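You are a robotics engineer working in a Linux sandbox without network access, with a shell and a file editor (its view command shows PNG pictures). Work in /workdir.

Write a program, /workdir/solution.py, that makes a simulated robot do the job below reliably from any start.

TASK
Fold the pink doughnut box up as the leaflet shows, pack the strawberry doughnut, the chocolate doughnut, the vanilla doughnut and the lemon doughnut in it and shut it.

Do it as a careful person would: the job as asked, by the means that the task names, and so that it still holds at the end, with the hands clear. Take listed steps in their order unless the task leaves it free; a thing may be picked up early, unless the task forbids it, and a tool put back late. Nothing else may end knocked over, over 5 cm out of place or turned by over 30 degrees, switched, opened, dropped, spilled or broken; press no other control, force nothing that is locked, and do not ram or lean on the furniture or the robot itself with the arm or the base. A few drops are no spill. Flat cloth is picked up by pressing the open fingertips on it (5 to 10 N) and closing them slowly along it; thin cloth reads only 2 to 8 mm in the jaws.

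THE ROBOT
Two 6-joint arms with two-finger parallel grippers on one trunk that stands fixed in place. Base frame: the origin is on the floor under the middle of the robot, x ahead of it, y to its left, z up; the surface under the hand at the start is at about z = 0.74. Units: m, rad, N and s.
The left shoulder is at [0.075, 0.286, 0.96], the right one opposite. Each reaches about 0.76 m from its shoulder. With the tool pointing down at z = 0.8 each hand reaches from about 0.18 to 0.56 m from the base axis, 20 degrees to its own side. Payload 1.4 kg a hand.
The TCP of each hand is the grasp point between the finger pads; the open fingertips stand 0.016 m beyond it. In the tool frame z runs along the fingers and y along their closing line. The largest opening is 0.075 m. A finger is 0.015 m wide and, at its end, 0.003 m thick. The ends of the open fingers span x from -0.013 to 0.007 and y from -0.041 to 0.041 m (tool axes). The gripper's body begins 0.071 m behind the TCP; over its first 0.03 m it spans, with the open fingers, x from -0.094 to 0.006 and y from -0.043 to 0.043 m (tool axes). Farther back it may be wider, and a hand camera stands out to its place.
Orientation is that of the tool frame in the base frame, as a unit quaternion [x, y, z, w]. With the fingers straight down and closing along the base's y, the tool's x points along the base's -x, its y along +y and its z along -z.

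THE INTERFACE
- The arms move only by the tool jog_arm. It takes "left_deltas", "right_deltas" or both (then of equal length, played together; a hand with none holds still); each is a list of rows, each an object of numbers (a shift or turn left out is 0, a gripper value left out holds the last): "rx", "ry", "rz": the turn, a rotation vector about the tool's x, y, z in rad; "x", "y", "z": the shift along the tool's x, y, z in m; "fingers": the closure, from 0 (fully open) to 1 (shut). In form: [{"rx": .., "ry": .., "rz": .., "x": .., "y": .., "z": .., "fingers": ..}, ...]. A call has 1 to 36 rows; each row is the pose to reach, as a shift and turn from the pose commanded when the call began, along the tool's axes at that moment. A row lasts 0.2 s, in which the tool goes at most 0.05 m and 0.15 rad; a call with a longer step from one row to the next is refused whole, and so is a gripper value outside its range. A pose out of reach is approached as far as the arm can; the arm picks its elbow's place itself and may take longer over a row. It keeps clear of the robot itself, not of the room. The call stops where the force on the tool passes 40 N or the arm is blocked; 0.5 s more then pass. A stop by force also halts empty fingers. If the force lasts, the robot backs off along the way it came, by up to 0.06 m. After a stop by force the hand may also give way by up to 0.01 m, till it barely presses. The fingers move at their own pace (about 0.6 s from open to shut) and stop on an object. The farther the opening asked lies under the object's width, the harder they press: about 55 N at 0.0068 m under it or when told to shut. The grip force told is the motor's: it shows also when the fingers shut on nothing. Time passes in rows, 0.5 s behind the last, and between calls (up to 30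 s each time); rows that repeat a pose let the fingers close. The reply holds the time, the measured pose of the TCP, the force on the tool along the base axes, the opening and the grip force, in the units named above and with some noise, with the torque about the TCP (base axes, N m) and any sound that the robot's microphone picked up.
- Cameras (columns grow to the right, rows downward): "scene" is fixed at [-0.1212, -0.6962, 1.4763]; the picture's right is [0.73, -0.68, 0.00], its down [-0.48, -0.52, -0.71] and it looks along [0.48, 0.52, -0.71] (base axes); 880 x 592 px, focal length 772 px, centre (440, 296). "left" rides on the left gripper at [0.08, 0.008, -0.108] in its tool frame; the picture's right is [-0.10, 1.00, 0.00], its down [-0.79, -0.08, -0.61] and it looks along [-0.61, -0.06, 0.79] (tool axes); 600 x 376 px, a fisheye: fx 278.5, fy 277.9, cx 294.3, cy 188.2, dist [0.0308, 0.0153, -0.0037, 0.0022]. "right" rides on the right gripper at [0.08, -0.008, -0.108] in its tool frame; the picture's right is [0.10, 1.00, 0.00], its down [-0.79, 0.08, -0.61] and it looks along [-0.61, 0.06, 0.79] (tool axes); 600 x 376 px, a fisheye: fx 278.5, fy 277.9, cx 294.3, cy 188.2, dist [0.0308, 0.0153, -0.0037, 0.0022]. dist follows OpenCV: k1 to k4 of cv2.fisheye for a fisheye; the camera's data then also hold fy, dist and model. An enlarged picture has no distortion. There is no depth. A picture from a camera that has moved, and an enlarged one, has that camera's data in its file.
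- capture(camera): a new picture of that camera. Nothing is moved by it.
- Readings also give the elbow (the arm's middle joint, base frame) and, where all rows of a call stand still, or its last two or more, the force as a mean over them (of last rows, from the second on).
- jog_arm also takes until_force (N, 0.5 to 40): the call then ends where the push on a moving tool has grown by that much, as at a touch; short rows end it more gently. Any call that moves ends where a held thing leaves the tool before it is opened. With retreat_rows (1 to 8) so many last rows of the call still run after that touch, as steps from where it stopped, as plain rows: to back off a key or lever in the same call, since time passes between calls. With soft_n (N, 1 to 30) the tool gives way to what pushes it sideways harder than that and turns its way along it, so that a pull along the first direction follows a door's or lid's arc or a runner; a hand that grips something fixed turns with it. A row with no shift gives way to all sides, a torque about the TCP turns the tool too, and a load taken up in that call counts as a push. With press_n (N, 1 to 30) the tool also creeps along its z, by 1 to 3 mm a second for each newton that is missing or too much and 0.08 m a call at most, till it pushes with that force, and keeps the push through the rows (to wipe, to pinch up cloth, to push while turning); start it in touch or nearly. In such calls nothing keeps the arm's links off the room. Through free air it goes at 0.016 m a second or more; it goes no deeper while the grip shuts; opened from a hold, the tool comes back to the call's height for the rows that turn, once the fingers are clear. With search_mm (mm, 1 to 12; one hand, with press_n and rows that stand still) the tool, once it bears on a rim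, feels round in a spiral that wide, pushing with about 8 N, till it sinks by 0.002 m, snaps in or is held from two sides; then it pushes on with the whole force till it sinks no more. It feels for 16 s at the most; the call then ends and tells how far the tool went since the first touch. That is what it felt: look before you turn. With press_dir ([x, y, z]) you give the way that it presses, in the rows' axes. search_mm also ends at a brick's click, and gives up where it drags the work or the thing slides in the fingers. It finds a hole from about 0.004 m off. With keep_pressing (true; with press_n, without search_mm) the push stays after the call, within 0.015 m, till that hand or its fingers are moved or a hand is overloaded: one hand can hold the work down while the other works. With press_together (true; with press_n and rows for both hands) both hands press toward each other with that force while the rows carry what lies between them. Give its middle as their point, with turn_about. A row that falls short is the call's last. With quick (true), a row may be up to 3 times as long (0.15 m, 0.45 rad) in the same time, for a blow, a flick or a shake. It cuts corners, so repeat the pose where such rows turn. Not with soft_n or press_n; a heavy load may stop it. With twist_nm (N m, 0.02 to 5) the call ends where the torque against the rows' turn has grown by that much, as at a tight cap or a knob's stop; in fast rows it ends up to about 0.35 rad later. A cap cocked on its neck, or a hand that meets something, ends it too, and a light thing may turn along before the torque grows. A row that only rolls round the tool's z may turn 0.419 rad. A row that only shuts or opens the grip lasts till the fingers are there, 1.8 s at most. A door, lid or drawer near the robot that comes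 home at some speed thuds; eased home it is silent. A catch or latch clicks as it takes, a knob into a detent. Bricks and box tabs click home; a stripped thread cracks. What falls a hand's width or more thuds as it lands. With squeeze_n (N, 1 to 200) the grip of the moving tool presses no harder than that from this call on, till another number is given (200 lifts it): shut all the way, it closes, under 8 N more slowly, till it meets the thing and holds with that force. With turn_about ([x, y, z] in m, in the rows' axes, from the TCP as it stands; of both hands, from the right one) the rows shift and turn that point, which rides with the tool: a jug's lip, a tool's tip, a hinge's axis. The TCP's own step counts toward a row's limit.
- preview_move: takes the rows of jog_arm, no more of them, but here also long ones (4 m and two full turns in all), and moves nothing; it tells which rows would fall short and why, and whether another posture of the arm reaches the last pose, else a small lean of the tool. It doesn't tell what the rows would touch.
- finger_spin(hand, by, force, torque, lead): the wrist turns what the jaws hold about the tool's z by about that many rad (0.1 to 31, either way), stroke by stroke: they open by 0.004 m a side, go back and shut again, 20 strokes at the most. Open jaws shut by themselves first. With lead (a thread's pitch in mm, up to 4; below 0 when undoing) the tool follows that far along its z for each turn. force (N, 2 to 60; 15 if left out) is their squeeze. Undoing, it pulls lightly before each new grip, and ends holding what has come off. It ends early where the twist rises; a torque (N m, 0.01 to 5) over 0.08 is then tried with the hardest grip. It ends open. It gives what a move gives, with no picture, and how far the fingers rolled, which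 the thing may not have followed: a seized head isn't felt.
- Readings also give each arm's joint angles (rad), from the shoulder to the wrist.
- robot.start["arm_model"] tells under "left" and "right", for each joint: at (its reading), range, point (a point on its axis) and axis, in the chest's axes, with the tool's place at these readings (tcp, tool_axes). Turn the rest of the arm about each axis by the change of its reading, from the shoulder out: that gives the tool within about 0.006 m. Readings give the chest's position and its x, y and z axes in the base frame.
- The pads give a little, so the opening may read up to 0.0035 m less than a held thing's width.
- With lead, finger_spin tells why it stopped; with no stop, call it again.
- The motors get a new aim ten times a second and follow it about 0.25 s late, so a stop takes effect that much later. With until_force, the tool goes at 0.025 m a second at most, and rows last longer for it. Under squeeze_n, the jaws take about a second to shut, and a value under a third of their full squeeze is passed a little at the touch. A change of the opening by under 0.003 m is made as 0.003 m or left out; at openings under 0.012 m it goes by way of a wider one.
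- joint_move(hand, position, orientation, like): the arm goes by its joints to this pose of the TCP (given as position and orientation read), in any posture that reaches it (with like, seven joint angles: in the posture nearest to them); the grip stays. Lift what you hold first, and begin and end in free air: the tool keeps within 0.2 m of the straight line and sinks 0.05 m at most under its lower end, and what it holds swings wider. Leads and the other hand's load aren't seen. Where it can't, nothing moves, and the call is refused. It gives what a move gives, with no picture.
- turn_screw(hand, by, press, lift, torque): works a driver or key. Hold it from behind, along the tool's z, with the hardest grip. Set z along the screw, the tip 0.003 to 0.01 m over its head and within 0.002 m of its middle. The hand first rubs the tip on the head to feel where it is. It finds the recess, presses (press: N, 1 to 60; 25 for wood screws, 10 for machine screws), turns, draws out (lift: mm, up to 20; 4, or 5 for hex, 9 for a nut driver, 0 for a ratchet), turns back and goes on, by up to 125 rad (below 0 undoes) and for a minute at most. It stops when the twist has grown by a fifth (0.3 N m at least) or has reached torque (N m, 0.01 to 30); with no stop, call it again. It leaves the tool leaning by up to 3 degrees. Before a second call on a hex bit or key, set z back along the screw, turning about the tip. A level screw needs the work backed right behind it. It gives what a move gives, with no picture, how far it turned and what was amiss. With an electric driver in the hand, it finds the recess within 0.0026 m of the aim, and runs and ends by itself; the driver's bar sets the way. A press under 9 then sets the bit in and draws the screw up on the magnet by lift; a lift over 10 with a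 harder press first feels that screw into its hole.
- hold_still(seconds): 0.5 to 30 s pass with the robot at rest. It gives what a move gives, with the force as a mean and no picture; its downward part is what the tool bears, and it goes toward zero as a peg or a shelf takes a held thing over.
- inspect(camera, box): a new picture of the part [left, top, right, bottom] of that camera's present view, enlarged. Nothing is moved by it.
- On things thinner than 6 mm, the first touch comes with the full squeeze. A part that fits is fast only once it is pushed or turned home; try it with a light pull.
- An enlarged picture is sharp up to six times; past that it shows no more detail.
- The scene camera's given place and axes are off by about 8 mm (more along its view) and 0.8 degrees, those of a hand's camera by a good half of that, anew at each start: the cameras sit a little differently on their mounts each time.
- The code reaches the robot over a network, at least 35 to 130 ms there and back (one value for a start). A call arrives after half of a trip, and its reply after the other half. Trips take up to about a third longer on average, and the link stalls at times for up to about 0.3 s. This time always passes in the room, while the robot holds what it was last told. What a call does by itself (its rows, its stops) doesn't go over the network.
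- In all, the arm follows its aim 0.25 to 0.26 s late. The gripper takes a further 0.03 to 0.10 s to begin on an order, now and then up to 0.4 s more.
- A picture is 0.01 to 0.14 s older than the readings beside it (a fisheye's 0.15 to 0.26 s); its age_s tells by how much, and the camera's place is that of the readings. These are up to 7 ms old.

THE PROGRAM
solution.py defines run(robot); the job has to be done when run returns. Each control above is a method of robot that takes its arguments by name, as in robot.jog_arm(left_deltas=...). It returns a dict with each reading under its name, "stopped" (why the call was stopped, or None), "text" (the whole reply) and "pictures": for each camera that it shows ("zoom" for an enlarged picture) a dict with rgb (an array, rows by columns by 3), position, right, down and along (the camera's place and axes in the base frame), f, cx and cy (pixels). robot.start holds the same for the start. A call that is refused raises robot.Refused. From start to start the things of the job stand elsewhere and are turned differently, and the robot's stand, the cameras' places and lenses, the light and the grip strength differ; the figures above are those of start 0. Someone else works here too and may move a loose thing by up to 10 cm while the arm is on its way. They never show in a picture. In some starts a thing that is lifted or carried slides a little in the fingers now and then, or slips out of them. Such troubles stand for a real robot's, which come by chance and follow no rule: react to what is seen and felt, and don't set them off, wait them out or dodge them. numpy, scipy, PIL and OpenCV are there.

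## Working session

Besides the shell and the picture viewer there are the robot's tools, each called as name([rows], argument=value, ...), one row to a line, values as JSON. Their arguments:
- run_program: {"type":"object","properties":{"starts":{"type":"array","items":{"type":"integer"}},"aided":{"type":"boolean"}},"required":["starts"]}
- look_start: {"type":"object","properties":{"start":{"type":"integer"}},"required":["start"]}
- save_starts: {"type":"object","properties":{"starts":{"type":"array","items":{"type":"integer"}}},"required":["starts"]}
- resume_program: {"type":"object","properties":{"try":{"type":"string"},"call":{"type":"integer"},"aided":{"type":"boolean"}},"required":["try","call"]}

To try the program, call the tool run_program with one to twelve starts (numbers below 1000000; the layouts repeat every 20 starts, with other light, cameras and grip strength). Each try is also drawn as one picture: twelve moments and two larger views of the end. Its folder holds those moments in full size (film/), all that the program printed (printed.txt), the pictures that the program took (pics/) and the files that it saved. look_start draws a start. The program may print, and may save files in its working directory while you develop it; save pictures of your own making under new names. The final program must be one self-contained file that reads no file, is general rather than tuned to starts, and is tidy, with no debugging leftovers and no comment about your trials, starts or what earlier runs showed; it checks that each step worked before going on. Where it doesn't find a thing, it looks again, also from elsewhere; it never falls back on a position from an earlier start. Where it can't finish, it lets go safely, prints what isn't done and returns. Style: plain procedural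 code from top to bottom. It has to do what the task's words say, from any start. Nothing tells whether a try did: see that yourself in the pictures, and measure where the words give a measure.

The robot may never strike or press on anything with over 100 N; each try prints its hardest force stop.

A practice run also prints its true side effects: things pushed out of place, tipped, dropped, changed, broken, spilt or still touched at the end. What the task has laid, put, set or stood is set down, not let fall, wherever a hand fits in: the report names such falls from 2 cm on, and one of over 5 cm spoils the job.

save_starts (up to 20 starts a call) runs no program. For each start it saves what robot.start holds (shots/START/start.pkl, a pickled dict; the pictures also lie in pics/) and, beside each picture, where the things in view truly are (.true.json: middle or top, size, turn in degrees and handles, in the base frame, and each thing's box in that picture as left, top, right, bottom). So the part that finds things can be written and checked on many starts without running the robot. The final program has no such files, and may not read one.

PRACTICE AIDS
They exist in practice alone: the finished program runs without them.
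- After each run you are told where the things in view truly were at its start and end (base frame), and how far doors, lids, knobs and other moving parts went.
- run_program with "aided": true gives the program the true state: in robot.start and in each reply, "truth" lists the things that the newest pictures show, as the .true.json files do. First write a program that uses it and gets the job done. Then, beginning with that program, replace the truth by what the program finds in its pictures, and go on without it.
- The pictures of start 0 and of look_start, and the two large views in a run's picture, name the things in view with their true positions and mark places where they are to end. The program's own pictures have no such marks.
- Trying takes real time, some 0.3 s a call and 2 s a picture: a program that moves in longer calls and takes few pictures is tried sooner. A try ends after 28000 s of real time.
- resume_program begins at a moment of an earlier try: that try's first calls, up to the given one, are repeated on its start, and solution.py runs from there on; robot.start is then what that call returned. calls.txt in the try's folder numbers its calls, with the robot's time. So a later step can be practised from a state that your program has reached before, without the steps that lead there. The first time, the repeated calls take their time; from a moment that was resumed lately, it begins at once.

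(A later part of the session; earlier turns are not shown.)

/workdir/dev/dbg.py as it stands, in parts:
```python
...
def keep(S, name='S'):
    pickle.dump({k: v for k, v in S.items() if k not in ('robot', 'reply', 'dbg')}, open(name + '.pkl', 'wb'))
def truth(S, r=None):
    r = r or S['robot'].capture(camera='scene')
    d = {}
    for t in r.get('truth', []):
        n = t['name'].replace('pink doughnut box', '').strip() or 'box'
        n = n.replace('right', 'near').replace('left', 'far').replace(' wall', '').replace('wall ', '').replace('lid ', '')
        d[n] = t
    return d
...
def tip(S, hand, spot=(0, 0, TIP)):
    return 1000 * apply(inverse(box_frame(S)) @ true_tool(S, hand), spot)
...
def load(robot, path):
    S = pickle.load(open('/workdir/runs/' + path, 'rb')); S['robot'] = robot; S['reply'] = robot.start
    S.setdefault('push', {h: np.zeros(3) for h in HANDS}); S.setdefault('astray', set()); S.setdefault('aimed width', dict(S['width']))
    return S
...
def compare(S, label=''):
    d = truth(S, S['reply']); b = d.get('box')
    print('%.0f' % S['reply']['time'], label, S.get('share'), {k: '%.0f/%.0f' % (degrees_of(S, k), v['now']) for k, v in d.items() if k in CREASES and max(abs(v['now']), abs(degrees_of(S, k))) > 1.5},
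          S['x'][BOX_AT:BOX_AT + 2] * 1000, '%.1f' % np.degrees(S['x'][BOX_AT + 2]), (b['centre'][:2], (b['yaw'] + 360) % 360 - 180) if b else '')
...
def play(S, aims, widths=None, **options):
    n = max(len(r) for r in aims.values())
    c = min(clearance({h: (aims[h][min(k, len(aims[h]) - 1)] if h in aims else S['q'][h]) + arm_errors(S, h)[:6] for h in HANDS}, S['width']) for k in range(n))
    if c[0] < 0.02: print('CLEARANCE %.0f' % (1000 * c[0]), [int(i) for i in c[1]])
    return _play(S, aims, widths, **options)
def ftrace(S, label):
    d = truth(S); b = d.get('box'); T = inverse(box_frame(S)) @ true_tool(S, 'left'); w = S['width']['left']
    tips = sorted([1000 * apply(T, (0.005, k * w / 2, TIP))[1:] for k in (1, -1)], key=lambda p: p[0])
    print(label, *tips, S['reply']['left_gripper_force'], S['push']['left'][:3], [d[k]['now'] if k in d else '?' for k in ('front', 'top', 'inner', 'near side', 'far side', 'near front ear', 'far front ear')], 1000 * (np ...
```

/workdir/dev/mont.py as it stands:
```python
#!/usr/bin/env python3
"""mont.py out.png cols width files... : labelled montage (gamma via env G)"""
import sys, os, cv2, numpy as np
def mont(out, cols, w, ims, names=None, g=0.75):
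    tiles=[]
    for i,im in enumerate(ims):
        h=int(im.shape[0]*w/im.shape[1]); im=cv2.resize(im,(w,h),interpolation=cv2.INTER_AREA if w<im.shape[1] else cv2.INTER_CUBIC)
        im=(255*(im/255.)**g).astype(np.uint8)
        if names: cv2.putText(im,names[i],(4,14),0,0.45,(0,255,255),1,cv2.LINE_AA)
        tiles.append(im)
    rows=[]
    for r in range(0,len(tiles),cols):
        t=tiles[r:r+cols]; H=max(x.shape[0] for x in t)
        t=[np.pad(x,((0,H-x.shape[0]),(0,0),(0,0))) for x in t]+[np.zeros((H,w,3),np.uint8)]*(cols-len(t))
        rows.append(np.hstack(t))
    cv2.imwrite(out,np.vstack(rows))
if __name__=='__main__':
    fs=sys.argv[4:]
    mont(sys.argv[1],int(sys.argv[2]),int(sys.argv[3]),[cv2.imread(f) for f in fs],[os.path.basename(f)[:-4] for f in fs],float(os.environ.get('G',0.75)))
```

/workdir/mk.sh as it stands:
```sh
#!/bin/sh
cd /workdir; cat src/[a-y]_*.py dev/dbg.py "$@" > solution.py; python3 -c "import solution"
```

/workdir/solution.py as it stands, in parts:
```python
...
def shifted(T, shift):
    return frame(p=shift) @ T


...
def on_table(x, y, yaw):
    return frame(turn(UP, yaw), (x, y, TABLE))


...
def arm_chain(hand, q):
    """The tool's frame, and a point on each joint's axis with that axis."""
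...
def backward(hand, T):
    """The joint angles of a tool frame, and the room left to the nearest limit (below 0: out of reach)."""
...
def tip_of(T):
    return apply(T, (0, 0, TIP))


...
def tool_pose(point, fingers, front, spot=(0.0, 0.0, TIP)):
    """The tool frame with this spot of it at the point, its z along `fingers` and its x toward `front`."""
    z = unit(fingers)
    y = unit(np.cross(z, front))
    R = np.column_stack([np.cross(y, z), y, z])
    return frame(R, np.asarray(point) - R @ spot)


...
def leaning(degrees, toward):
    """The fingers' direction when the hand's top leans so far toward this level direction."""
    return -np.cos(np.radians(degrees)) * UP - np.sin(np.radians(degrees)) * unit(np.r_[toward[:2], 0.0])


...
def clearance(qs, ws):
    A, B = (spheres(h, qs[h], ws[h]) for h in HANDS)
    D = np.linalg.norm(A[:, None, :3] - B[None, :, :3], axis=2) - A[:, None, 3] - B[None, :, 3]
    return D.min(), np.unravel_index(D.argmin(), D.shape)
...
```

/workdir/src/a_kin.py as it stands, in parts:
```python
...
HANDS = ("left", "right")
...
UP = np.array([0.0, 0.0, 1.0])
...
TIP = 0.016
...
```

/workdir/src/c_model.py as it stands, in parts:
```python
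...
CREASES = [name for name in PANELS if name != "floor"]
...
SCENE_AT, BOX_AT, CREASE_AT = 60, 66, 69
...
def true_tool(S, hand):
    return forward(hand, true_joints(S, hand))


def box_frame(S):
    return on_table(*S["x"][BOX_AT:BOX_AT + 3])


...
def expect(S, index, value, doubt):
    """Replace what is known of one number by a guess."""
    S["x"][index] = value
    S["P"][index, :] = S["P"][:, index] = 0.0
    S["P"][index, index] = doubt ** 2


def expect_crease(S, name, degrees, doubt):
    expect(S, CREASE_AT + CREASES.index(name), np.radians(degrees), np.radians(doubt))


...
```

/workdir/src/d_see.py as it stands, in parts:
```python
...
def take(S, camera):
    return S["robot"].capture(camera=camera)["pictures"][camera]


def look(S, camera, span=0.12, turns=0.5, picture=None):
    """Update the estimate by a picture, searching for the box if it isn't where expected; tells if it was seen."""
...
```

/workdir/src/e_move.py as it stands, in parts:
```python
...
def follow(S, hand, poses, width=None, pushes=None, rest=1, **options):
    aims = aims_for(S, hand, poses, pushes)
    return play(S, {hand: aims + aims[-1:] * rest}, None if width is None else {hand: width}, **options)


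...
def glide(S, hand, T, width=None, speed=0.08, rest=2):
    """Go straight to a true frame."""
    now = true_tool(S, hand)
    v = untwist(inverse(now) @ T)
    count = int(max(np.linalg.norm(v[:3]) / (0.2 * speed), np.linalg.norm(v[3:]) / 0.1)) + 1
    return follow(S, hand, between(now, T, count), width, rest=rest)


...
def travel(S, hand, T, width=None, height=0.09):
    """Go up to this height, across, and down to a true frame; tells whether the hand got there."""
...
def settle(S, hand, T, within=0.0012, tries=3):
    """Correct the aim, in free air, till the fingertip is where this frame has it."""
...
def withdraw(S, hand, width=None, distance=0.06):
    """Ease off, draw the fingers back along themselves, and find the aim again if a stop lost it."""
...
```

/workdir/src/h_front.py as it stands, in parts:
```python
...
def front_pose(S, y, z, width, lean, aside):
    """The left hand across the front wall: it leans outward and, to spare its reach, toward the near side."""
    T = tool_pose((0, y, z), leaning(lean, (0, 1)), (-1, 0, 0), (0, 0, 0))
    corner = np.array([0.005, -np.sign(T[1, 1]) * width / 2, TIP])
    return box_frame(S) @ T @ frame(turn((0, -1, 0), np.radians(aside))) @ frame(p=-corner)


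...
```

View /workdir/pics/a.png

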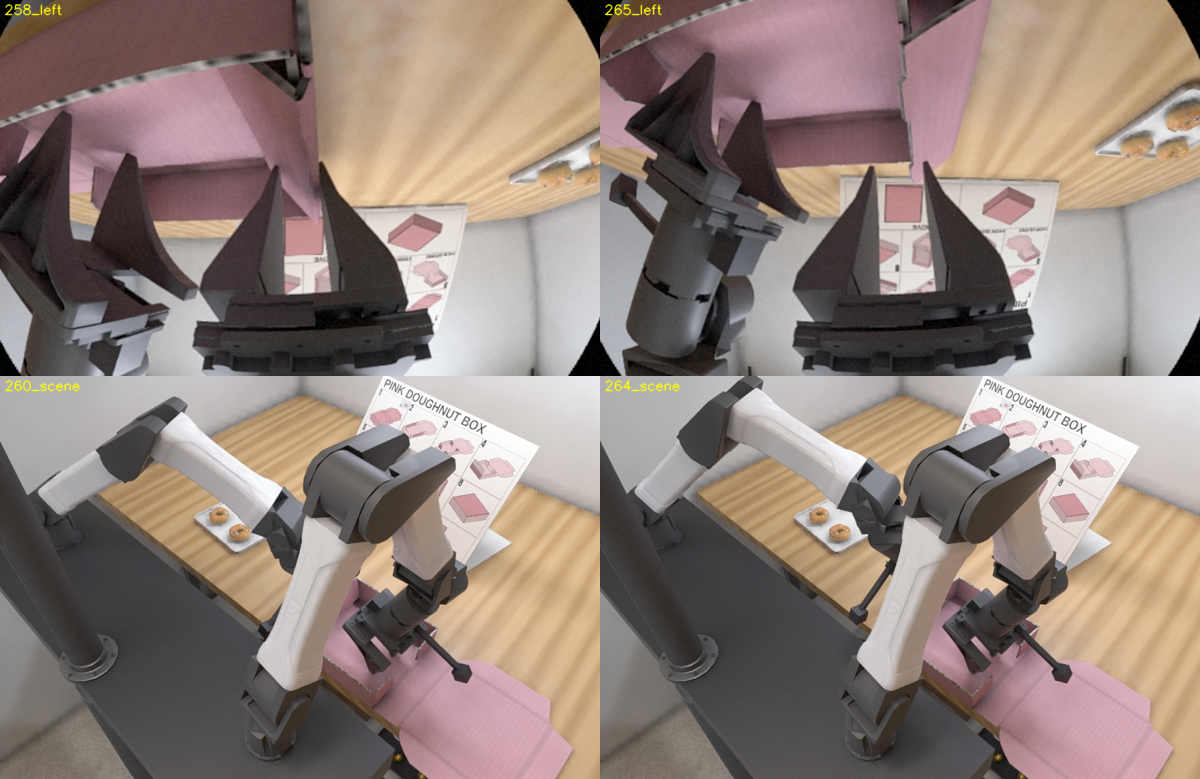

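```bash
cd /workdir && cat >> dev/dbg.py <<'EOF'
def load_at(robot, run):
    """state of an earlier run at the moment from which this one resumes"""
    S = load(robot, run + '/S.pkl')
    L = pickle.load(open('/workdir/runs/' + run + '/log.pkl', 'rb'))
    e = min(L, key=lambda e: abs(e['reply']['time'] - robot.start['time']))
    print('resumed at', e['reply']['time'], robot.start['time'])
    for k in ('aim', 'q', 'way', 'push'): S[k] = {h: np.copy(e[k][h]) for h in HANDS}
    S['x'] = e['x'].copy(); S['width'] = {h: e['reply'][h + '_grip_width'] for h in HANDS}; S['astray'] = set()
    return S
def noise(S):
    return [l[:200] for l in S['reply']['text'].split('\n') if not l.startswith(('left', 'right', 'chest', 'time'))]
EOF
cat > dev/exp21.py <<'EOF'
def run(robot):
    S = load_at(robot, '034_start2')
    def go(y, z, w, down, n=3, out=0):
        T = front_pose(S, y / 1000, z / 1000, max(w, 9.7) / 1000, 0, 35)
        follow(S, 'left', [T] * n, w / 1000, pushes=[np.array([0, out, -down])] * n); ftrace(S, (y, z, w, down)); print(noise(S))
    go(80, 28, 18, 6)
    go(80, 20, 18, 10)
    go(80, 12, 18, 12)
    go(80, 10, 18, 16)
    look(S, 'left')
    go(84, 10, 13, 8)
    go(88, 10, 2, 4)
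    go(88, 10, 2, 15)
    go(88, 10, 2, 25)
    take(S, 'left')
    go(84, 12, 16, 0)
    go(80, 12, 24, 0)
    take(S, 'left')
    keep(S)
EOF
./mk.sh dev/exp21.py
```

```text
(no output)
```

resume_program(try="034_start2", call=213, aided=true)

```text
start 2: the program ran to its end; ended at 429 s after 23 calls; force stops 0; side effects: doughnut box is still touched; doughnut box front is still touched; doughnut box inner is still touched; picture: runs/035_start2/film.png
truly, at the start (base frame, m): pink doughnut box middle [0.439, -0.141, 0.741], turned 176.0 degrees; strawberry doughnut middle [0.399, 0.247, 0.755], turned 175.0 degrees; pink doughnut box inside top [0.439, -0.143, 0.743], turned 176.0 degrees; chocolate doughnut middle [0.392, 0.162, 0.755], turned -114.0 degrees; vanilla doughnut middle [0.484, 0.241, 0.754], turned -44.0 degrees; lemon doughnut middle [0.477, 0.156, 0.755], turned 25.0 degrees; pink doughnut box right side middle [0.324, -0.133, 0.741], turned to 0.0 degrees (shut 90.0, open 0.0); doughnut tray middle [0.438, 0.201, 0.745], turned -94.0 degrees; pink doughnut box right front ear middle [0.333, -0.01, 0.741], turned to -0.0 degrees (shut 90.0, open 0.0); pink doughnut box right back ear middle [0.315, -0.252, 0.741], turned to 0.0 degrees (shut 90.0, open 0.0); pink doughnut box inner wall middle [0.452, 0.034, 0.741], turned to 0.0 degrees (shut 90.0, open 0.0); pink doughnut box front wall middle [0.448, -0.021, 0.741], turned to -0.0 degrees (shut 90.0, open 0.0); pink doughnut box wall top middle [0.45, 0.007, 0.741], turned to 0.0 degrees (shut 90.0, open 0.0); pink doughnut box back wall middle [0.43, -0.261, 0.741], turned to 0.0 degrees (shut 90.0, open 0.0); pink doughnut box left side middle [0.555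, -0.149, 0.741], turned to 0.0 degrees (shut 90.0, open 0.0); pink doughnut box right lid wing middle [0.316, -0.372, 0.741], turned to 0.0 degrees (shut 90.0, open 0.0)
truly, at the end (base frame, m): pink doughnut box middle [0.339, -0.232, 0.743], turned -180.0 degrees; strawberry doughnut middle [0.399, 0.247, 0.755], turned 175.0 degrees; pink doughnut box inside top [0.339, -0.234, 0.744], turned -180.0 degrees; chocolate doughnut middle [0.392, 0.162, 0.755], turned -114.0 degrees; vanilla doughnut middle [0.484, 0.241, 0.754], turned -44.0 degrees; lemon doughnut middle [0.477, 0.156, 0.755], turned 25.0 degrees; pink doughnut box inner wall middle [0.338, -0.149, 0.774], turned to 113.3 degrees (shut 90.0, open 0.0); pink doughnut box front wall middle [0.338, -0.135, 0.768], turned to 89.2 degrees (shut 90.0, open 0.0); pink doughnut box wall top middle [0.338, -0.138, 0.794], turned to 45.6 degrees (shut 90.0, open 0.0); pink doughnut box back wall middle [0.339, -0.353, 0.741], turned to 0.6 degrees (shut 90.0, open 0.0); pink doughnut box right front ear middle [0.275, -0.139, 0.769], turned to 89.5 degrees (shut 90.0, open 0.0); pink doughnut box left back ear middle [0.404, -0.325, 0.767], turned to 90.0 degrees (shut 90.0, open 0.0); pink doughnut box right back ear middle [0.273, -0.326, 0.767], turned to 89.3 degrees (shut 90.0, open 0.0); pink doughnut box left side middle [0.431, -0.232, 0.767], turned to 87.5 degrees (shut 90.0, open 0.0); pink doughnut box right side middle [0.246, -0.233, 0.767], turned to 87.5 degrees (shut 90.0, open 0.0); pink doughnut box lid middle [0.339, -0.468, 0.742], turned to 0.0 degrees (shut 90.0, open 0.0)
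truly, parts that move: pink doughnut box right side turns from 90 (shut) to 0 (open) degrees: 0 at the start, 0 to 87.8 on the way, 87.5 at the end; pink doughnut box right front ear turns from 90 (shut) to 0 (open) degrees: -0 at the start, -0 to 99.8 on the way, 89.5 at the end; pink doughnut box right back ear turns from 90 (shut) to 0 (open) degrees: 0 at the start, 0 to 89.6 on the way, 89.3 at the end; pink doughnut box inner wall turns from 90 (shut) to 0 (open) degrees: 0 at the start, 0 to 125.6 on the way, 113.3 at the end; pink doughnut box front wall turns from 90 (shut) to 0 (open) degrees: -0 at the start, -0 to 92.1 on the way, 89.2 at the end; pink doughnut box wall top turns from 90 (shut) to 0 (open) degrees: 0 at the start, -0.6 to 58.2 on the way, 45.6 at the end; pink doughnut box back wall turns from 90 (shut) to 0 (open) degrees: 0 at the start, -0.2 to 0.6 on the way, 0.6 at the end; pink doughnut box left side turns from 90 (shut) to 0 (open) degrees: 0 at the start, 0 to 87.8 on the way, 87.5 at the end
resumed at 409.0 409.0
(80, 28, 18, 6) [73.6 37.1] [92.8 36.5] 11.6 [ 0  0 -6] [90.4, 21.3, 123.3, 85.8, 85.8, 90.2, 90.2] [-2.1  0.6] 
[]
stopped: stopped in row 4 (left hand): the held thing left the tool; the commanded pose is now the measured one
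(80, 20, 18, 10) [75.9 30.4] [95.  29.9] 4.3 [0. 0. 0.] [90.4, 25.2, 125.6, 86.5, 86.5, 89.9, 89.9] [-2.1  0.6] 
['stopped in row 4 (left hand): the held thing left the tool; the commanded pose is now the measured one']
stopped: stopped in row 2 (left hand): the held thing left the tool; the commanded pose is now the measured one
(80, 12, 18, 12) [76.5 29.9] [95.2 29.5] 2.0 [0. 0. 0.] [90.4, 28.4, 124.8, 86.8, 86.8, 89.9, 89.9] [-2.1  0.6] 
['stopped in row 2 (left hand): the held thing left the tool; the commanded pose is now the measured one']
(80, 10, 18, 16) [74.9  8.2] [94.   7.9] 7.2 [  0   0 -16] [90.4, 41.6, 123.1, 87.2, 87.2, 89.9, 89.9] [-3.1  3.6] 
[]
(84, 10, 13, 8) [82.   5.4] [96.2  5.3] 9.6 [ 0  0 -8] [90.5, 49.2, 122.4, 87.5, 87.5, 89.9, 89.9] [-3.1  3.6] 
[]
(88, 10, 2, 4) [88.1  4.6] [96.4  4.6] 50.7 [ 0  0 -4] [90.6, 57.0, 122.3, 87.7, 87.7, 89.9, 89.9] [-3.1  3.6] 
[]
(88, 10, 2, 15) [87.9  7. ] [96.2  6.9] 51.2 [  0   0 -15] [90.6, 57.8, 121.6, 87.7, 87.7, 89.9, 89.9] [-3.1  3.6] 
[]
(88, 10, 2, 25) [87.7  8.4] [96.   8.3] 50.3 [  0   0 -25] [90.6, 58.2, 121.1, 87.8, 87.8, 89.9, 89.9] [-3.1  3.6] 
[]
(84, 12, 16, 0) [89.7  3.8] [105.6   4.1] 1.0 [0 0 0] [90.2, 50.8, 119.5, 87.6, 87.6, 89.7, 89.7] [-4.1 10.6] 
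[]
(80, 12, 24, 0) [85.   6.7] [109.4   7. ] 2.4 [0 0 0] [89.2, 45.6, 113.3, 87.5, 87.5, 89.5, 89.5] [-4.1 14.6] 
[]
```

```bash
cd /workdir && cat runs/035_start2/calls.txt | tail -24; cat > /tmp/t.py <<'EOF'
from solution import *
B = on_table(0.343, -0.245, 0)
S = {'x': np.r_[np.zeros(66), 0.343, -0.245, 0]}
for xl in (0, -0.02, -0.04):
  TL = shifted(front_pose(S, 0.088, 0.008, 0.0097, 0, 35), (xl, 0, 0)); ql, rl = backward('left', TL)
  for X in (0.05, 0.07):
    for ln, toward in ((30, (0, -1)), (45, (0, -1)), (30, (1, -1)), (20, (1, 0))):
        for az in (90, 135, 180, 225, 270, 315):
            T = B @ tool_pose((X, 0.092, 0.053), leaning(ln, toward), (np.cos(np.radians(az)), np.sin(np.radians(az)), 0))
            q, room = backward('right', T)
            c = clearance({'left': ql, 'right': q}, {'left': 0.01, 'right': 0.0})
            if room > 0.05 and c[0] > 0.012: print(xl, '%.2f' % rl, X, ln, toward, az, '%.2f' % room, '%.0f' % (1000 * c[0]))
EOF
python3 /tmp/t.py
```

```text
213 409.0 s jog_arm
214 410.4 s jog_arm
215 410.6 s capture
216 412.4 s jog_arm
217 412.6 s capture
218 413.9 s jog_arm
219 414.0 s capture
220 415.9 s jog_arm
221 416.0 s capture
222 416.1 s capture
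223 418.6 s jog_arm
224 418.7 s capture
225 420.3 s jog_arm
226 420.5 s capture
227 422.2 s jog_arm
228 422.3 s capture
229 424.0 s jog_arm
230 424.1 s capture
231 424.3 s capture
232 426.8 s jog_arm
233 427.0 s capture
234 428.4 s jog_arm
235 428.5 s capture
236 428.7 s capture
0 0.66 0.05 30 (1, -1) 135 0.35 26
0 0.66 0.05 30 (1, -1) 225 0.30 26
0 0.66 0.05 30 (1, -1) 270 0.35 15
0 0.66 0.05 20 (1, 0) 135 0.24 21
0 0.66 0.05 20 (1, 0) 180 0.17 15
0 0.66 0.05 20 (1, 0) 225 0.18 21
0 0.66 0.07 30 (0, -1) 225 0.88 15
0 0.66 0.07 45 (0, -1) 90 0.52 16
0 0.66 0.07 45 (0, -1) 225 0.74 16
0 0.66 0.07 30 (1, -1) 90 0.36 27
0 0.66 0.07 30 (1, -1) 135 0.27 43
0 0.66 0.07 30 (1, -1) 180 0.20 18
0 0.66 0.07 30 (1, -1) 225 0.22 41
0 0.66 0.07 30 (1, -1) 270 0.28 33
0 0.66 0.07 20 (1, 0) 90 0.24 29
0 0.66 0.07 20 (1, 0) 135 0.16 34
0 0.66 0.07 20 (1, 0) 180 0.08 25
0 0.66 0.07 20 (1, 0) 225 0.08 31
0 0.66 0.07 20 (1, 0) 270 0.16 29
-0.02 0.72 0.05 30 (0, -1) 225 0.93 15
-0.02 0.72 0.05 45 (0, -1) 90 0.52 16
-0.02 0.72 0.05 45 (0, -1) 225 0.74 16
-0.02 0.72 0.05 30 (1, -1) 90 0.36 27
-0.02 0.72 0.05 30 (1, -1) 135 0.35 43
-0.02 0.72 0.05 30 (1, -1) 180 0.29 18
-0.02 0.72 0.05 30 (1, -1) 225 0.30 41
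-0.02 0.72 0.05 30 (1, -1) 270 0.35 33
-0.02 0.72 0.05 20 (1, 0) 90 0.23 29
-0.02 0.72 0.05 20 (1, 0) 135 0.24 34
-0.02 0.72 0.05 20 (1, 0) 180 0.17 25
-0.02 0.72 0.05 20 (1, 0) 225 0.18 34
-0.02 0.72 0.05 20 (1, 0) 270 0.24 29
-0.02 0.72 0.07 30 (0, -1) 225 0.88 30
-0.02 0.72 0.07 45 (0, -1) 90 0.52 27
-0.02 0.72 0.07 45 (0, -1) 225 0.74 35
-0.02 0.72 0.07 30 (1, -1) 90 0.36 46
-0.02 0.72 0.07 30 (1, -1) 135 0.27 58
-0.02 0.72 0.07 30 (1, -1) 180 0.20 30
-0.02 0.72 0.07 30 (1, -1) 225 0.22 54
-0.02 0.72 0.07 30 (1, -1) 270 0.28 51
-0.02 0.72 0.07 20 (1, 0) 90 0.24 48
-0.02 0.72 0.07 20 (1, 0) 135 0.16 49
-0.02 0.72 0.07 20 (1, 0) 180 0.08 36
-0.02 0.72 0.07 20 (1, 0) 225 0.08 31
-0.02 0.72 0.07 20 (1, 0) 270 0.16 43
-0.02 0.72 0.07 20 (1, 0) 315 0.12 22
-0.04 0.77 0.05 30 (0, -1) 225 0.93 30
-0.04 0.77 0.05 45 (0, -1) 90 0.52 27
-0.04 0.77 0.05 45 (0, -1) 225 0.74 35
-0.04 0.77 0.05 30 (1, -1) 90 0.36 46
-0.04 0.77 0.05 30 (1, -1) 135 0.35 58
-0.04 0.77 0.05 30 (1, -1) 180 0.29 30
-0.04 0.77 0.05 30 (1, -1) 225 0.30 54
-0.04 0.77 0.05 30 (1, -1) 270 0.35 51
-0.04 0.77 0.05 20 (1, 0) 90 0.23 48
-0.04 0.77 0.05 20 (1, 0) 135 0.24 49
-0.04 0.77 0.05 20 (1, 0) 180 0.17 36
-0.04 0.77 0.05 20 (1, 0) 225 0.18 39
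-0.04 0.77 0.05 20 (1, 0) 270 0.24 48
-0.04 0.77 0.05 20 (1, 0) 315 0.14 22
-0.04 0.77 0.07 30 (0, -1) 90 0.41 30
-0.04 0.77 0.07 30 (0, -1) 135 0.90 21
-0.04 0.77 0.07 30 (0, -1) 225 0.88 38
-0.04 0.77 0.07 30 (0, -1) 270 0.77 26
-0.04 0.77 0.07 45 (0, -1) 90 0.52 42
-0.04 0.77 0.07 45 (0, -1) 225 0.74 52
-0.04 0.77 0.07 45 (0, -1) 270 0.66 28
-0.04 0.77 0.07 30 (1, -1) 90 0.36 66
-0.04 0.77 0.07 30 (1, -1) 135 0.27 74
-0.04 0.77 0.07 30 (1, -1) 180 0.20 46
-0.04 0.77 0.07 30 (1, -1) 225 0.22 60
-0.04 0.77 0.07 30 (1, -1) 270 0.28 68
-0.04 0.77 0.07 20 (1, 0) 90 0.24 67
-0.04 0.77 0.07 20 (1, 0) 135 0.16 60
-0.04 0.77 0.07 20 (1, 0) 180 0.08 40
-0.04 0.77 0.07 20 (1, 0) 225 0.08 30
-0.04 0.77 0.07 20 (1, 0) 270 0.16 39
-0.04 0.77 0.07 20 (1, 0) 315 0.12 38
```

```bash
cd /workdir && cat >> dev/dbg.py <<'EOF'
def set_truth(S, doubt=3):
    d = truth(S)
    for k, v in d.items():
        if k in CREASES: expect_crease(S, k, v['now'], doubt)
    b = d['box']
    for k, (v, s) in enumerate(zip((*b['centre'][:2], np.radians((b['yaw'] + 360) % 360 - 180)), (0.003, 0.003, 0.02))):
        expect(S, BOX_AT + k, v, s)
def angles(S, label='', names=('front', 'top', 'inner', 'near side', 'far side')):
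    said = noise(S); d = truth(S); b = d.get('box')
    print('%.0f' % S['reply']['time'], label, [d[k]['now'] if k in d else '?' for k in names], 1000 * (np.array(b['centre'][:2]) - S['x'][BOX_AT:BOX_AT + 2]) if b else '', b and b['tilt'], *said)
EOF
cat > dev/exp22.py <<'EOF'
def run(robot):
    S = load_at(robot, '035_start2')
    S['aimed width']['left'] = 0.002
    set_truth(S)
    withdraw(S, 'right')
    def pose(z): return box_frame(S) @ tool_pose((0.062, 0.092, z), leaning(30, (1, -1)), (-1, -1, 0), (-0.003, 0, TIP))
    travel(S, 'right', pose(0.085), 0.0, height=0.08)
    set_truth(S); look(S, 'right'); compare(S); look(S, 'left'); compare(S); print(tip(S, 'left'))
    glide(S, 'right', pose(0.062))
    for f in (3, 8, 14, 20, 26):
        follow(S, 'right', [pose(0.052)] * 3, pushes=[-f * UP] * 3); print(tip(S, 'right'), S['reply']['right_wrist_force']); angles(S, f)
    play(S, {'left': [S['aim']['left']] * 3}, {'left': 0.0115}); angles(S, 'loose'); print(S['width'], S['reply']['left_gripper_force'])
    take(S, 'left')
    play(S, {'left': [S['aim']['left']] * 3}, {'left': 0.002}); angles(S, 'tight')
    withdraw(S, 'right'); angles(S, 'right off')
    play(S, {'left': [S['aim']['left']] * 3}, {'left': 0.025}); angles(S, 'open')
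    withdraw(S, 'left'); angles(S, 'left off')
    take(S, 'left')
    keep(S)
EOF
./mk.sh dev/exp22.py
```

```text
(no output)
```

resume_program(try="035_start2", call=225, aided=true)

```text
start 2: the program ran to its end; ended at 449 s after 32 calls; force stops 0; side effects: none; picture: runs/036_start2/film.png
truly, at the start (base frame, m): pink doughnut box middle [0.439, -0.141, 0.741], turned 176.0 degrees; strawberry doughnut middle [0.399, 0.247, 0.755], turned 175.0 degrees; pink doughnut box inside top [0.439, -0.143, 0.743], turned 176.0 degrees; chocolate doughnut middle [0.392, 0.162, 0.755], turned -114.0 degrees; vanilla doughnut middle [0.484, 0.241, 0.754], turned -44.0 degrees; lemon doughnut middle [0.477, 0.156, 0.755], turned 25.0 degrees; pink doughnut box right side middle [0.324, -0.133, 0.741], turned to 0.0 degrees (shut 90.0, open 0.0); doughnut tray middle [0.438, 0.201, 0.745], turned -94.0 degrees; pink doughnut box right front ear middle [0.333, -0.01, 0.741], turned to -0.0 degrees (shut 90.0, open 0.0); pink doughnut box right back ear middle [0.315, -0.252, 0.741], turned to 0.0 degrees (shut 90.0, open 0.0); pink doughnut box inner wall middle [0.452, 0.034, 0.741], turned to 0.0 degrees (shut 90.0, open 0.0); pink doughnut box front wall middle [0.448, -0.021, 0.741], turned to -0.0 degrees (shut 90.0, open 0.0); pink doughnut box wall top middle [0.45, 0.007, 0.741], turned to 0.0 degrees (shut 90.0, open 0.0); pink doughnut box back wall middle [0.43, -0.261, 0.741], turned to 0.0 degrees (shut 90.0, open 0.0); pink doughnut box left side middle [0.555, -0.149, 0.741], turned to 0.0 degrees (shut 90.0, open 0.0); pink doughnut box right lid wing middle [0.316, -0.372, 0.741], turned to 0.0 degrees (shut 90.0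, open 0.0)
truly, at the end (base frame, m): pink doughnut box middle [0.338, -0.241, 0.741], turned -180.0 degrees; strawberry doughnut middle [0.399, 0.247, 0.755], turned 175.0 degrees; pink doughnut box inside top [0.338, -0.242, 0.743], turned -180.0 degrees; chocolate doughnut middle [0.392, 0.162, 0.755], turned -114.0 degrees; vanilla doughnut middle [0.484, 0.241, 0.754], turned -44.0 degrees; lemon doughnut middle [0.477, 0.156, 0.755], turned 25.0 degrees; pink doughnut box wall top middle [0.337, -0.147, 0.791], turned to 71.2 degrees (shut 90.0, open 0.0); pink doughnut box inner wall middle [0.337, -0.151, 0.768], turned to 107.5 degrees (shut 90.0, open 0.0); pink doughnut box front wall middle [0.337, -0.144, 0.766], turned to 89.8 degrees (shut 90.0, open 0.0); pink doughnut box right front ear middle [0.274, -0.147, 0.766], turned to 89.6 degrees (shut 90.0, open 0.0); pink doughnut box left front ear middle [0.4, -0.147, 0.766], turned to 89.6 degrees (shut 90.0, open 0.0); pink doughnut box left side middle [0.43, -0.24, 0.766], turned to 88.4 degrees (shut 90.0, open 0.0); pink doughnut box right side middle [0.245, -0.241, 0.766], turned to 88.4 degrees (shut 90.0, open 0.0); pink doughnut box left back ear middle [0.403, -0.333, 0.766], turned to 90.1 degrees (shut 90.0, open 0.0); pink doughnut box right back ear middle [0.273, -0.334, 0.766], turned to 89.4 degrees (shut 90.0, open 0.0); pink doughnut box back wall middle [0.338, -0.361, 0.741], turned to 0.0 degrees (shut 90.0, open 0.0)
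truly, parts that move: pink doughnut box right side turns from 90 (shut) to 0 (open) degrees: 0 at the start, 0 to 88.7 on the way, 88.4 at the end; pink doughnut box right front ear turns from 90 (shut) to 0 (open) degrees: -0 at the start, -0 to 90.2 on the way, 89.6 at the end; pink doughnut box right back ear turns from 90 (shut) to 0 (open) degrees: 0 at the start, 0 to 89.6 on the way, 89.4 at the end; pink doughnut box inner wall turns from 90 (shut) to 0 (open) degrees: 0 at the start, 0 to 125.6 on the way, 107.5 at the end; pink doughnut box front wall turns from 90 (shut) to 0 (open) degrees: -0 at the start, -0 to 90.6 on the way, 89.8 at the end; pink doughnut box wall top turns from 90 (shut) to 0 (open) degrees: 0 at the start, 0 to 77 on the way, 71.2 at the end; pink doughnut box back wall turns from 90 (shut) to 0 (open) degrees: 0 at the start, -0.3 to 0 on the way, 0 at the end; pink doughnut box left side turns from 90 (shut) to 0 (open) degrees: 0 at the start, 0 to 88.7 on the way, 88.4 at the end
resumed at 420.3 420.3
CLEARANCE -5 [46, 19]
TEXT ['right hand out of reach, approached as far as the arm can: row 3 (row 3: the arm would meet the other arm; short by 0.018 m and 0.105 rad)']
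travel missed by [ -40.7 -146.7   -1.4] time: 424.1
left_position: [0.3397, -0.1494, 0.7647]
left_orientation: [-0.018, 0.949, 0.012, 0.314]
left_wrist_force: [1.7, -4.2, 1.7]
left_torque: [0.01, -0.07, 0.06]
left_grip_width: 0.0083
left_gr
TEXT ['right hand out of reach, approached as far as the arm can: row 3 (row 3: joint 6 at its end (1 is at the shoulder); short by 0.022 m and 0.122 rad)']
430  near 0.91 {'front': '92/91', 'inner': '121/121', 'top': '58/58', 'near front ear': '90/90', 'far front ear': '90/90', 'far side': '87/88', 'near side': '88/88', 'far back ear': '90/90', 'near back ear': '89/89'} [ 340.1 -243.8] 0.0 ([0.339, -0.242], 0.0)
430  near 0.93 {'front': '91/91', 'inner': '121/121', 'top': '58/58', 'near front ear': '90/90', 'far front ear': '90/90', 'far side': '88/88', 'near side': '89/88', 'far back ear': '87/90', 'near back ear': '89/89'} [ 341.  -245.1] -0.1 ([0.339, -0.242], 0.0)
[ 6.2 92.8  6.3]
[59.4 89.3 54.4] [0.7, 0.5, 3.9]
434 3 [90.6, 58.4, 121.0, 87.9, 87.9] [-2.   3.1] 0
[59.5 88.2 53.9] [4.0, 1.6, 8.9]
435 8 [90.6, 58.4, 120.9, 87.9, 87.9] [-2.   3.1] 0
[59.3 87.8 53.2] [3.8, 0.0, 12.6]
437 14 [90.6, 58.5, 120.9, 87.9, 87.9] [-2.   3.1] 0
[59.4 87.4 53. ] [5.2, 0.8, 15.8]
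438 20 [90.6, 58.6, 120.8, 87.9, 87.9] [-2.   3.1] 0
CLEARANCE 18 [46, 14]
[59.1 87.1 52.5] [6.0, 1.6, 19.8]
440 26 [90.6, 58.7, 120.7, 87.9, 87.9] [-3.   3.1] 0
441 loose [90.5, 74.2, 105.3, 88.6, 88.6] [-3.   3.1] 0
{'left': 0.0114, 'right': 0.0} 0.9
443 tight [90.3, 77.0, 103.4, 88.7, 88.7] [-3.   3.1] 0
445 right off [90.3, 77.0, 103.4, 88.7, 88.7] [-3.   3.1] 0
447 open [89.7, 72.0, 106.8, 88.4, 88.4] [-3.   3.1] 0
449 left off [89.8, 71.2, 107.5, 88.4, 88.4] [-3.   4.1] 0
```

```bash
cd /workdir && python3 -c "
import pickle
L=pickle.load(open('runs/036_start2/log.pkl','rb'))
ks=set()
for e in L: ks|=set(e['reply'])
print(ks)
for e in L[-8:]: print(e['reply']['time'], {k:v for k,v in e['reply'].items() if 'sound' in k or 'heard' in k})
"; ls runs/036_start2/pics | grep left.png; tail -12 runs/036_start2/calls.txt; python3 dev/mont.py pics/a.png 2 600 $(ls runs/036_start2/pics/*_left.png | tail -2) $(ls runs/036_start2/pics/*_right.png | tail -1) $(ls runs/036_start2/pics/*_scene.png | tail -1)
```

```text
{'right_orientation', 'right_position', 'truth', 'left_joint angles', 'left_elbow', 'chest axes', 'right_torque', 'right hand out of reach, approached as far as the arm can', 'left_torque', 'right_grip_width', 'left_orientation', "left joints allow a turn about the tool's z of", 'left_position', 'left_mean force', 'stopped', 'left_wrist_force', 'right_joint angles', 'right_wrist_force', 'chest position', 'left_grip_width', 'left_gripper_force', 'right_mean force', 'time', "right joints allow a turn about the tool's z of", 'right_gripper_force', 'right_elbow'}
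436.6 {}
438.2 {}
439.8 {}
441.2 {}
443.1 {}
445.1 {}
446.9 {}
448.9 {}
281_left.png
295_left.png
304_left.png
246 441.2 s jog_arm
247 441.5 s capture
248 441.6 s capture
249 443.1 s jog_arm
250 443.2 s capture
251 445.1 s jog_arm
252 445.2 s capture
253 446.9 s jog_arm
254 447.0 s capture
255 448.9 s jog_arm
256 449.0 s capture
257 449.1 s capture
```

View /workdir/pics/a.png

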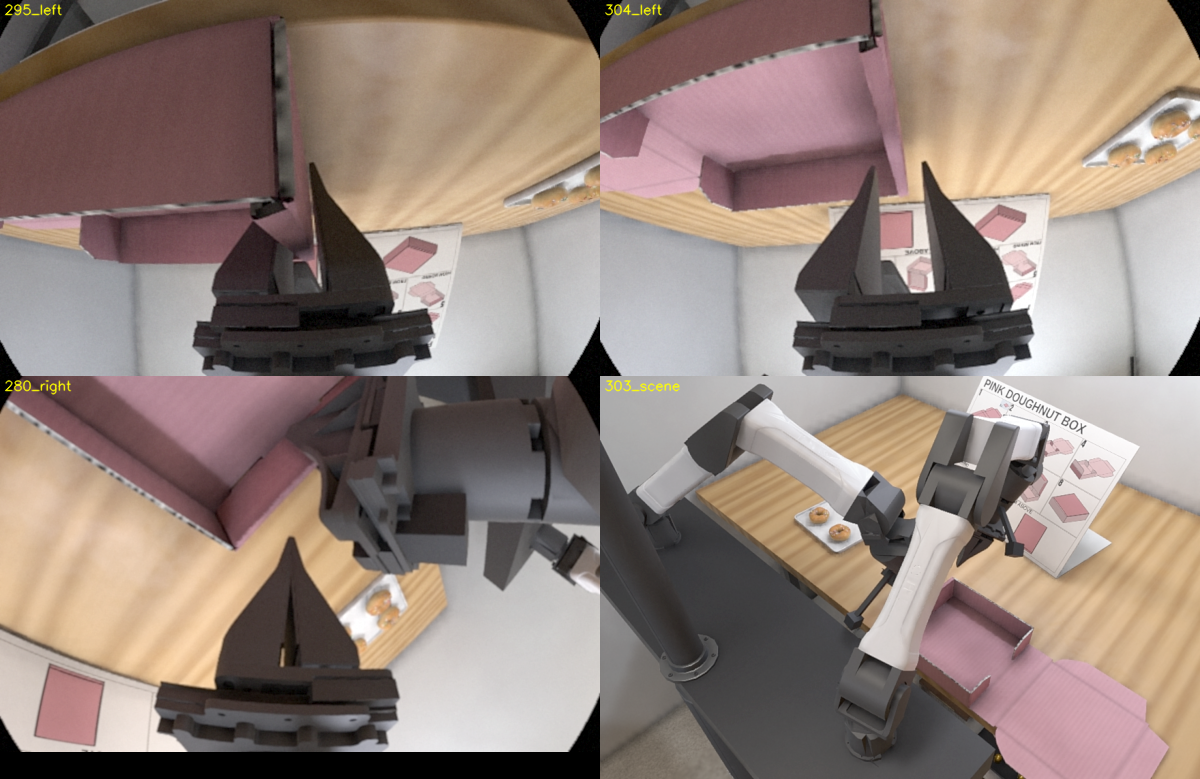

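```bash
cd /workdir && cat > dev/exp23.py <<'EOF'
def run(robot):
    S = load(robot, '036_start2/S.pkl')
    set_truth(S)
    travel(S, 'left', shifted(true_tool(S, 'left'), (0, 0.12, 0.03)))
    def pose(z): return box_frame(S) @ tool_pose((0.0, 0.093, z), leaning(5, (0, -1)), (0, -1, 0), (-0.003, 0, TIP))
    travel(S, 'right', pose(0.085), 0.03, height=0.08)
    set_truth(S); look(S, 'right'); compare(S)
    glide(S, 'right', pose(0.060)); settle(S, 'right', pose(0.060))
    for f in (3, 8, 12, 16, 20, 24, 28):
        follow(S, 'right', [pose(0.051)] * 3, pushes=[-f * UP] * 3); print(tip(S, 'right'), S['reply']['right_wrist_force']); angles(S, f)
    withdraw(S, 'right'); angles(S, 'right off')
    take(S, 'right')
    keep(S)
EOF
./mk.sh dev/exp23.py
```

```text
(no output)
```

resume_program(try="036_start2", call=257, aided=true)

```text
start 2: the program ran to its end; ended at 483 s after 37 calls; force stops 0; side effects: none; picture: runs/037_start2/film.png
truly, at the start (base frame, m): pink doughnut box middle [0.439, -0.141, 0.741], turned 176.0 degrees; strawberry doughnut middle [0.399, 0.247, 0.755], turned 175.0 degrees; pink doughnut box inside top [0.439, -0.143, 0.743], turned 176.0 degrees; chocolate doughnut middle [0.392, 0.162, 0.755], turned -114.0 degrees; vanilla doughnut middle [0.484, 0.241, 0.754], turned -44.0 degrees; lemon doughnut middle [0.477, 0.156, 0.755], turned 25.0 degrees; pink doughnut box right side middle [0.324, -0.133, 0.741], turned to 0.0 degrees (shut 90.0, open 0.0); doughnut tray middle [0.438, 0.201, 0.745], turned -94.0 degrees; pink doughnut box right front ear middle [0.333, -0.01, 0.741], turned to -0.0 degrees (shut 90.0, open 0.0); pink doughnut box right back ear middle [0.315, -0.252, 0.741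], turned to 0.0 degrees (shut 90.0, open 0.0); pink doughnut box inner wall middle [0.452, 0.034, 0.741], turned to 0.0 degrees (shut 90.0, open 0.0); pink doughnut box front wall middle [0.448, -0.021, 0.741], turned to -0.0 degrees (shut 90.0, open 0.0); pink doughnut box wall top middle [0.45, 0.007, 0.741], turned to 0.0 degrees (shut 90.0, open 0.0); pink doughnut box back wall middle [0.43, -0.261, 0.741], turned to 0.0 degrees (shut 90.0, open 0.0); pink doughnut box left side middle [0.555, -0.149, 0.741], turned to 0.0 degrees (shut 90.0, open 0.0); pink doughnut box right lid wing middle [0.316, -0.372, 0.741], turned to 0.0 degrees (shut 90.0, open 0.0)
truly, at the end (base frame, m): pink doughnut box middle [0.338, -0.241, 0.741], turned -180.0 degrees; strawberry doughnut middle [0.399, 0.247, 0.755], turned 175.0 degrees; pink doughnut box inside top [0.338, -0.242, 0.743], turned -180.0 degrees; chocolate doughnut middle [0.392, 0.162, 0.755], turned -114.0 degrees; vanilla doughnut middle [0.484, 0.241, 0.754], turned -44.0 degrees; lemon doughnut middle [0.477, 0.156, 0.755], turned 25.0 degrees; pink doughnut box wall top middle [0.337, -0.147, 0.791], turned to 71.2 degrees (shut 90.0, open 0.0); pink doughnut box inner wall middle [0.337, -0.151, 0.768], turned to 107.5 degrees (shut 90.0, open 0.0); pink doughnut box right front ear middle [0.274, -0.147, 0.766], turned to 89.6 degrees (shut 90.0, open 0.0); pink doughnut box front wall middle [0.337, -0.144, 0.766], turned to 89.8 degrees (shut 90.0, open 0.0); pink doughnut box left front ear middle [0.4, -0.147, 0.766], turned to 89.6 degrees (shut 90.0, open 0.0); pink doughnut box right side middle [0.245, -0.241, 0.766], turned to 88.4 degrees (shut 90.0, open 0.0); pink doughnut box left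 side middle [0.43, -0.24, 0.766], turned to 88.4 degrees (shut 90.0, open 0.0); pink doughnut box right back ear middle [0.273, -0.334, 0.766], turned to 89.4 degrees (shut 90.0, open 0.0); pink doughnut box left back ear middle [0.403, -0.333, 0.766], turned to 90.1 degrees (shut 90.0, open 0.0); pink doughnut box back wall middle [0.338, -0.361, 0.741], turned to 0.0 degrees (shut 90.0, open 0.0)
truly, parts that move: pink doughnut box right side turns from 90 (shut) to 0 (open) degrees: 0 at the start, 0 to 88.7 on the way, 88.4 at the end; pink doughnut box right front ear turns from 90 (shut) to 0 (open) degrees: -0 at the start, -0 to 90 on the way, 89.6 at the end; pink doughnut box right back ear turns from 90 (shut) to 0 (open) degrees: 0 at the start, 0 to 89.5 on the way, 89.4 at the end; pink doughnut box inner wall turns from 90 (shut) to 0 (open) degrees: 0 at the start, 0 to 122.4 on the way, 107.5 at the end; pink doughnut box front wall turns from 90 (shut) to 0 (open) degrees: -0 at the start, -0 to 90.6 on the way, 89.8 at the end; pink doughnut box wall top turns from 90 (shut) to 0 (open) degrees: 0 at the start, 0 to 77 on the way, 71.2 at the end; pink doughnut box back wall turns from 90 (shut) to 0 (open) degrees: 0 at the start, -0.3 to 0 on the way, 0 at the end; pink doughnut box left side turns from 90 (shut) to 0 (open) degrees: 0 at the start, 0 to 88.7 on the way, 88.4 at the end
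 0.961, 0.053, 0.273]
left_wrist_force: [-5.9, 1.4, -4.7]
left_torque: [-0.18, -0.35, 0.16]
left_grip_width: 0.0249
left_gr
CLEARANCE -14 [5, 14]
CLEARANCE 19 [5, 24]
CLEARANCE 7 [4, 27]
CLEARANCE -33 [6, 15]
TEXT ['right hand out of reach, approached as far as the arm can: row 4 (row 4: the arm would meet the other arm; short by 0.027 m and 0.052 rad)']
travel missed by [42.8  2.8 42.7] time: 463.5
left_position: [0.2914, -0.1337, 0.8269]
left_orientation: [0.013, 0.963, 0.049, 0.266]
left_wrist_force: [-4.4, 0.5, -6.3]
left_torque: [0.04, -0.13, 0.02]
left_grip_width: 0.0248
left_gr
464  near 0.90 {'near front ear': '90/90', 'top': '71/71', 'inner': '108/108', 'front': '91/90', 'near side': '89/88', 'far side': '88/88', 'near back ear': '89/89', 'far back ear': '90/90'} [ 337.2 -242.1] -0.2 ([0.338, -0.241], 0.0)
CLEARANCE -34 [6, 10]
TEXT ['right hand out of reach, approached as far as the arm can: row 4 (row 4: the arm would meet the other arm; short by 0.005 m and 0.0 rad)']
CLEARANCE -52 [64, 60]
TEXT ['right hand out of reach, approached as far as the arm can: row 1 (row 1: the arm would meet the other arm; short by 0.04 m and 0.087 rad)']
CLEARANCE -67 [67, 60]
TEXT ['right hand out of reach, approached as far as the arm can: row 1 (row 1: the arm would meet the other arm; short by 0.036 m and 0.087 rad)']
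CLEARANCE -55 [18, 60]
TEXT ['right hand out of reach, approached as far as the arm can: row 1 (row 1: the arm would meet the other arm; short by 0.036 m and 0.07 rad)']
CLEARANCE -35 [32, 15]
[162.2 125.5 258.3] [-3.8, -1.6, -1.9]
470 3 [89.8, 71.2, 107.5, 88.4, 88.4] [0.8 1.1] 0
CLEARANCE -40 [5, 70]
[163.2 125.8 255.2] [-2.9, -1.2, -1.8]
472 8 [89.8, 71.2, 107.5, 88.4, 88.4] [0.8 1.1] 0
CLEARANCE -45 [5, 70]
[162.3 125.4 250.9] [-1.5, -0.7, 0.6]
473 12 [89.8, 71.2, 107.5, 88.4, 88.4] [0.8 1.1] 0
CLEARANCE -48 [5, 70]
[159.  124.7 245.2] [0.7, 0.9, 0.8]
475 16 [89.8, 71.2, 107.5, 88.4, 88.4] [0.8 1.1] 0
CLEARANCE -48 [5, 69]
[157.4 126.2 238.4] [-0.7, -0.7, 0.7]
477 20 [89.8, 71.2, 107.5, 88.4, 88.4] [0.8 1.1] 0
CLEARANCE -50 [5, 69]
[153.4 126.  231.2] [-0.4, 0.4, 0.5]
478 24 [89.8, 71.2, 107.5, 88.4, 88.4] [0.8 1.1] 0
CLEARANCE -51 [5, 68]
[150.3 126.9 221.7] [-0.3, 0.8, 2.2]
480 28 [89.8, 71.2, 107.5, 88.4, 88.4] [0.8 1.1] 0
TEXT ["right hand out of reach, approached as far as the arm can: row 5 (row 5: the arm can't take that pose from this posture; short by 0.012 m and 0.017 rad)"]
482 right off [89.8, 71.2, 107.5, 88.4, 88.4] [0.8 1.1] 0
```

```bash
cd /workdir && head -20 runs/037_start2/printed.txt | cut -c1-250; python3 - <<'EOF'
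from solution import *
import pickle
S=pickle.load(open('runs/036_start2/S.pkl','rb'))
np.set_printoptions(precision=3)
for h in HANDS:
    print(h, S['q'][h], S['aim'][h], tip_of(true_tool(S,h)), arm_chain(h,S['q'][h])[1])
print(S['astray'], clearance(S['q'], S['width']))
EOF
```

```text
TEXT ['left hand out of reach, approached as far as the arm can: row 1 (row 1: the arm would meet the other arm; short by 0.018 m and 0.0 rad)']
travel missed by [  -4.2 -118.3  -27.9] time: 450.1
left_position: [0.3186, -0.1426, 0.8285]
left_orientation: [-0.013, 0.95, 0.026, 0.31]
left_wrist_force: [-0.7, 0.0, -2.4]
left_torque: [-0.02, 0.03, -0.06]
left_grip_width: 0.0248
left_gr
TEXT ['left hand out of reach, approached as far as the arm can: row 1 (row 1: the arm would meet the other arm; short by 0.043 m and 0.0 rad)']
TEXT ['left hand out of reach, approached as far as the arm can: row 1 (row 1: the arm would meet the other arm; short by 0.015 m and 0.017 rad)']
travel missed by [  -5.5 -114.9  -25.7] time: 452.7
left_position: [0.3173, -0.1393, 0.8309]
left_orientation: [-0.009, 0.951, 0.034, 0.307]
left_wrist_force: [-0.6, 1.1, -2.3]
left_torque: [-0.07, 0.01, 0.0]
left_grip_width: 0.0248
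left_gr
CLEARANCE -34 [6, 15]
TEXT ['right hand out of reach, approached as far as the arm can: row 8 (row 8: the arm would meet the other arm; short by 0.012 m and 0.105 rad)']
travel missed by [42.1  0.8 16. ] time: 454.9
left [-1.161  0.925  1.131  0.846  0.599  1.117] [-1.167  0.904  1.125  0.846  0.618  1.126] [ 0.329 -0.149  0.807] [[ 0.06   0.3    0.96 ]
 [ 0.068  0.282  0.96 ]
 [ 0.152  0.088  1.119]
 [ 0.249 -0.136  1.058]
 [ 0.256 -0.152  0.986]
 [ 0.256 -0.152  0.986]]
right [0.211 0.92  1.048 1.479 0.463 0.635] [0.2   0.892 1.044 1.49  0.454 0.649] [ 0.413 -0.167  0.849] [[ 0.06  -0.3    0.96 ]
 [ 0.08  -0.296  0.96 ]
 [ 0.285 -0.252  1.12 ]
 [ 0.529 -0.2    1.08 ]
 [ 0.507 -0.204  1.01 ]
 [ 0.507 -0.204  1.01 ]]
set() (np.float64(0.05230912898795984), (np.int64(62), np.int64(53)))
```

```bash
cd /workdir && cat > dev/exp23.py <<'EOF'
def run(robot):
    S = load(robot, '036_start2/S.pkl')
    set_truth(S)
    travel(S, 'right', box_frame(S) @ tool_pose((0, -0.15, 0.11), leaning(25, (0, -1)), (0, -1, 0)), height=0.1)
    def pose(z): return box_frame(S) @ tool_pose((0.0, 0.093, z), leaning(25, (-1, 0.6)), (0, 1, 0), (-0.003, 0, TIP))
    print(backward('left', pose(0.05)))
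    travel(S, 'left', pose(0.085), 0.0, height=0.08)
    set_truth(S); look(S, 'left'); compare(S)
    glide(S, 'left', pose(0.060)); settle(S, 'left', pose(0.060))
    for f in (3, 8, 12, 16, 20, 24, 28):
        follow(S, 'left', [pose(0.051)] * 3, pushes=[-f * UP] * 3); print(tip(S, 'left'), S['reply']['left_wrist_force']); angles(S, f)
    withdraw(S, 'left'); angles(S, 'left off')
    take(S, 'left')
    keep(S)
EOF
./mk.sh dev/exp23.py
```

```text
(no output)
```

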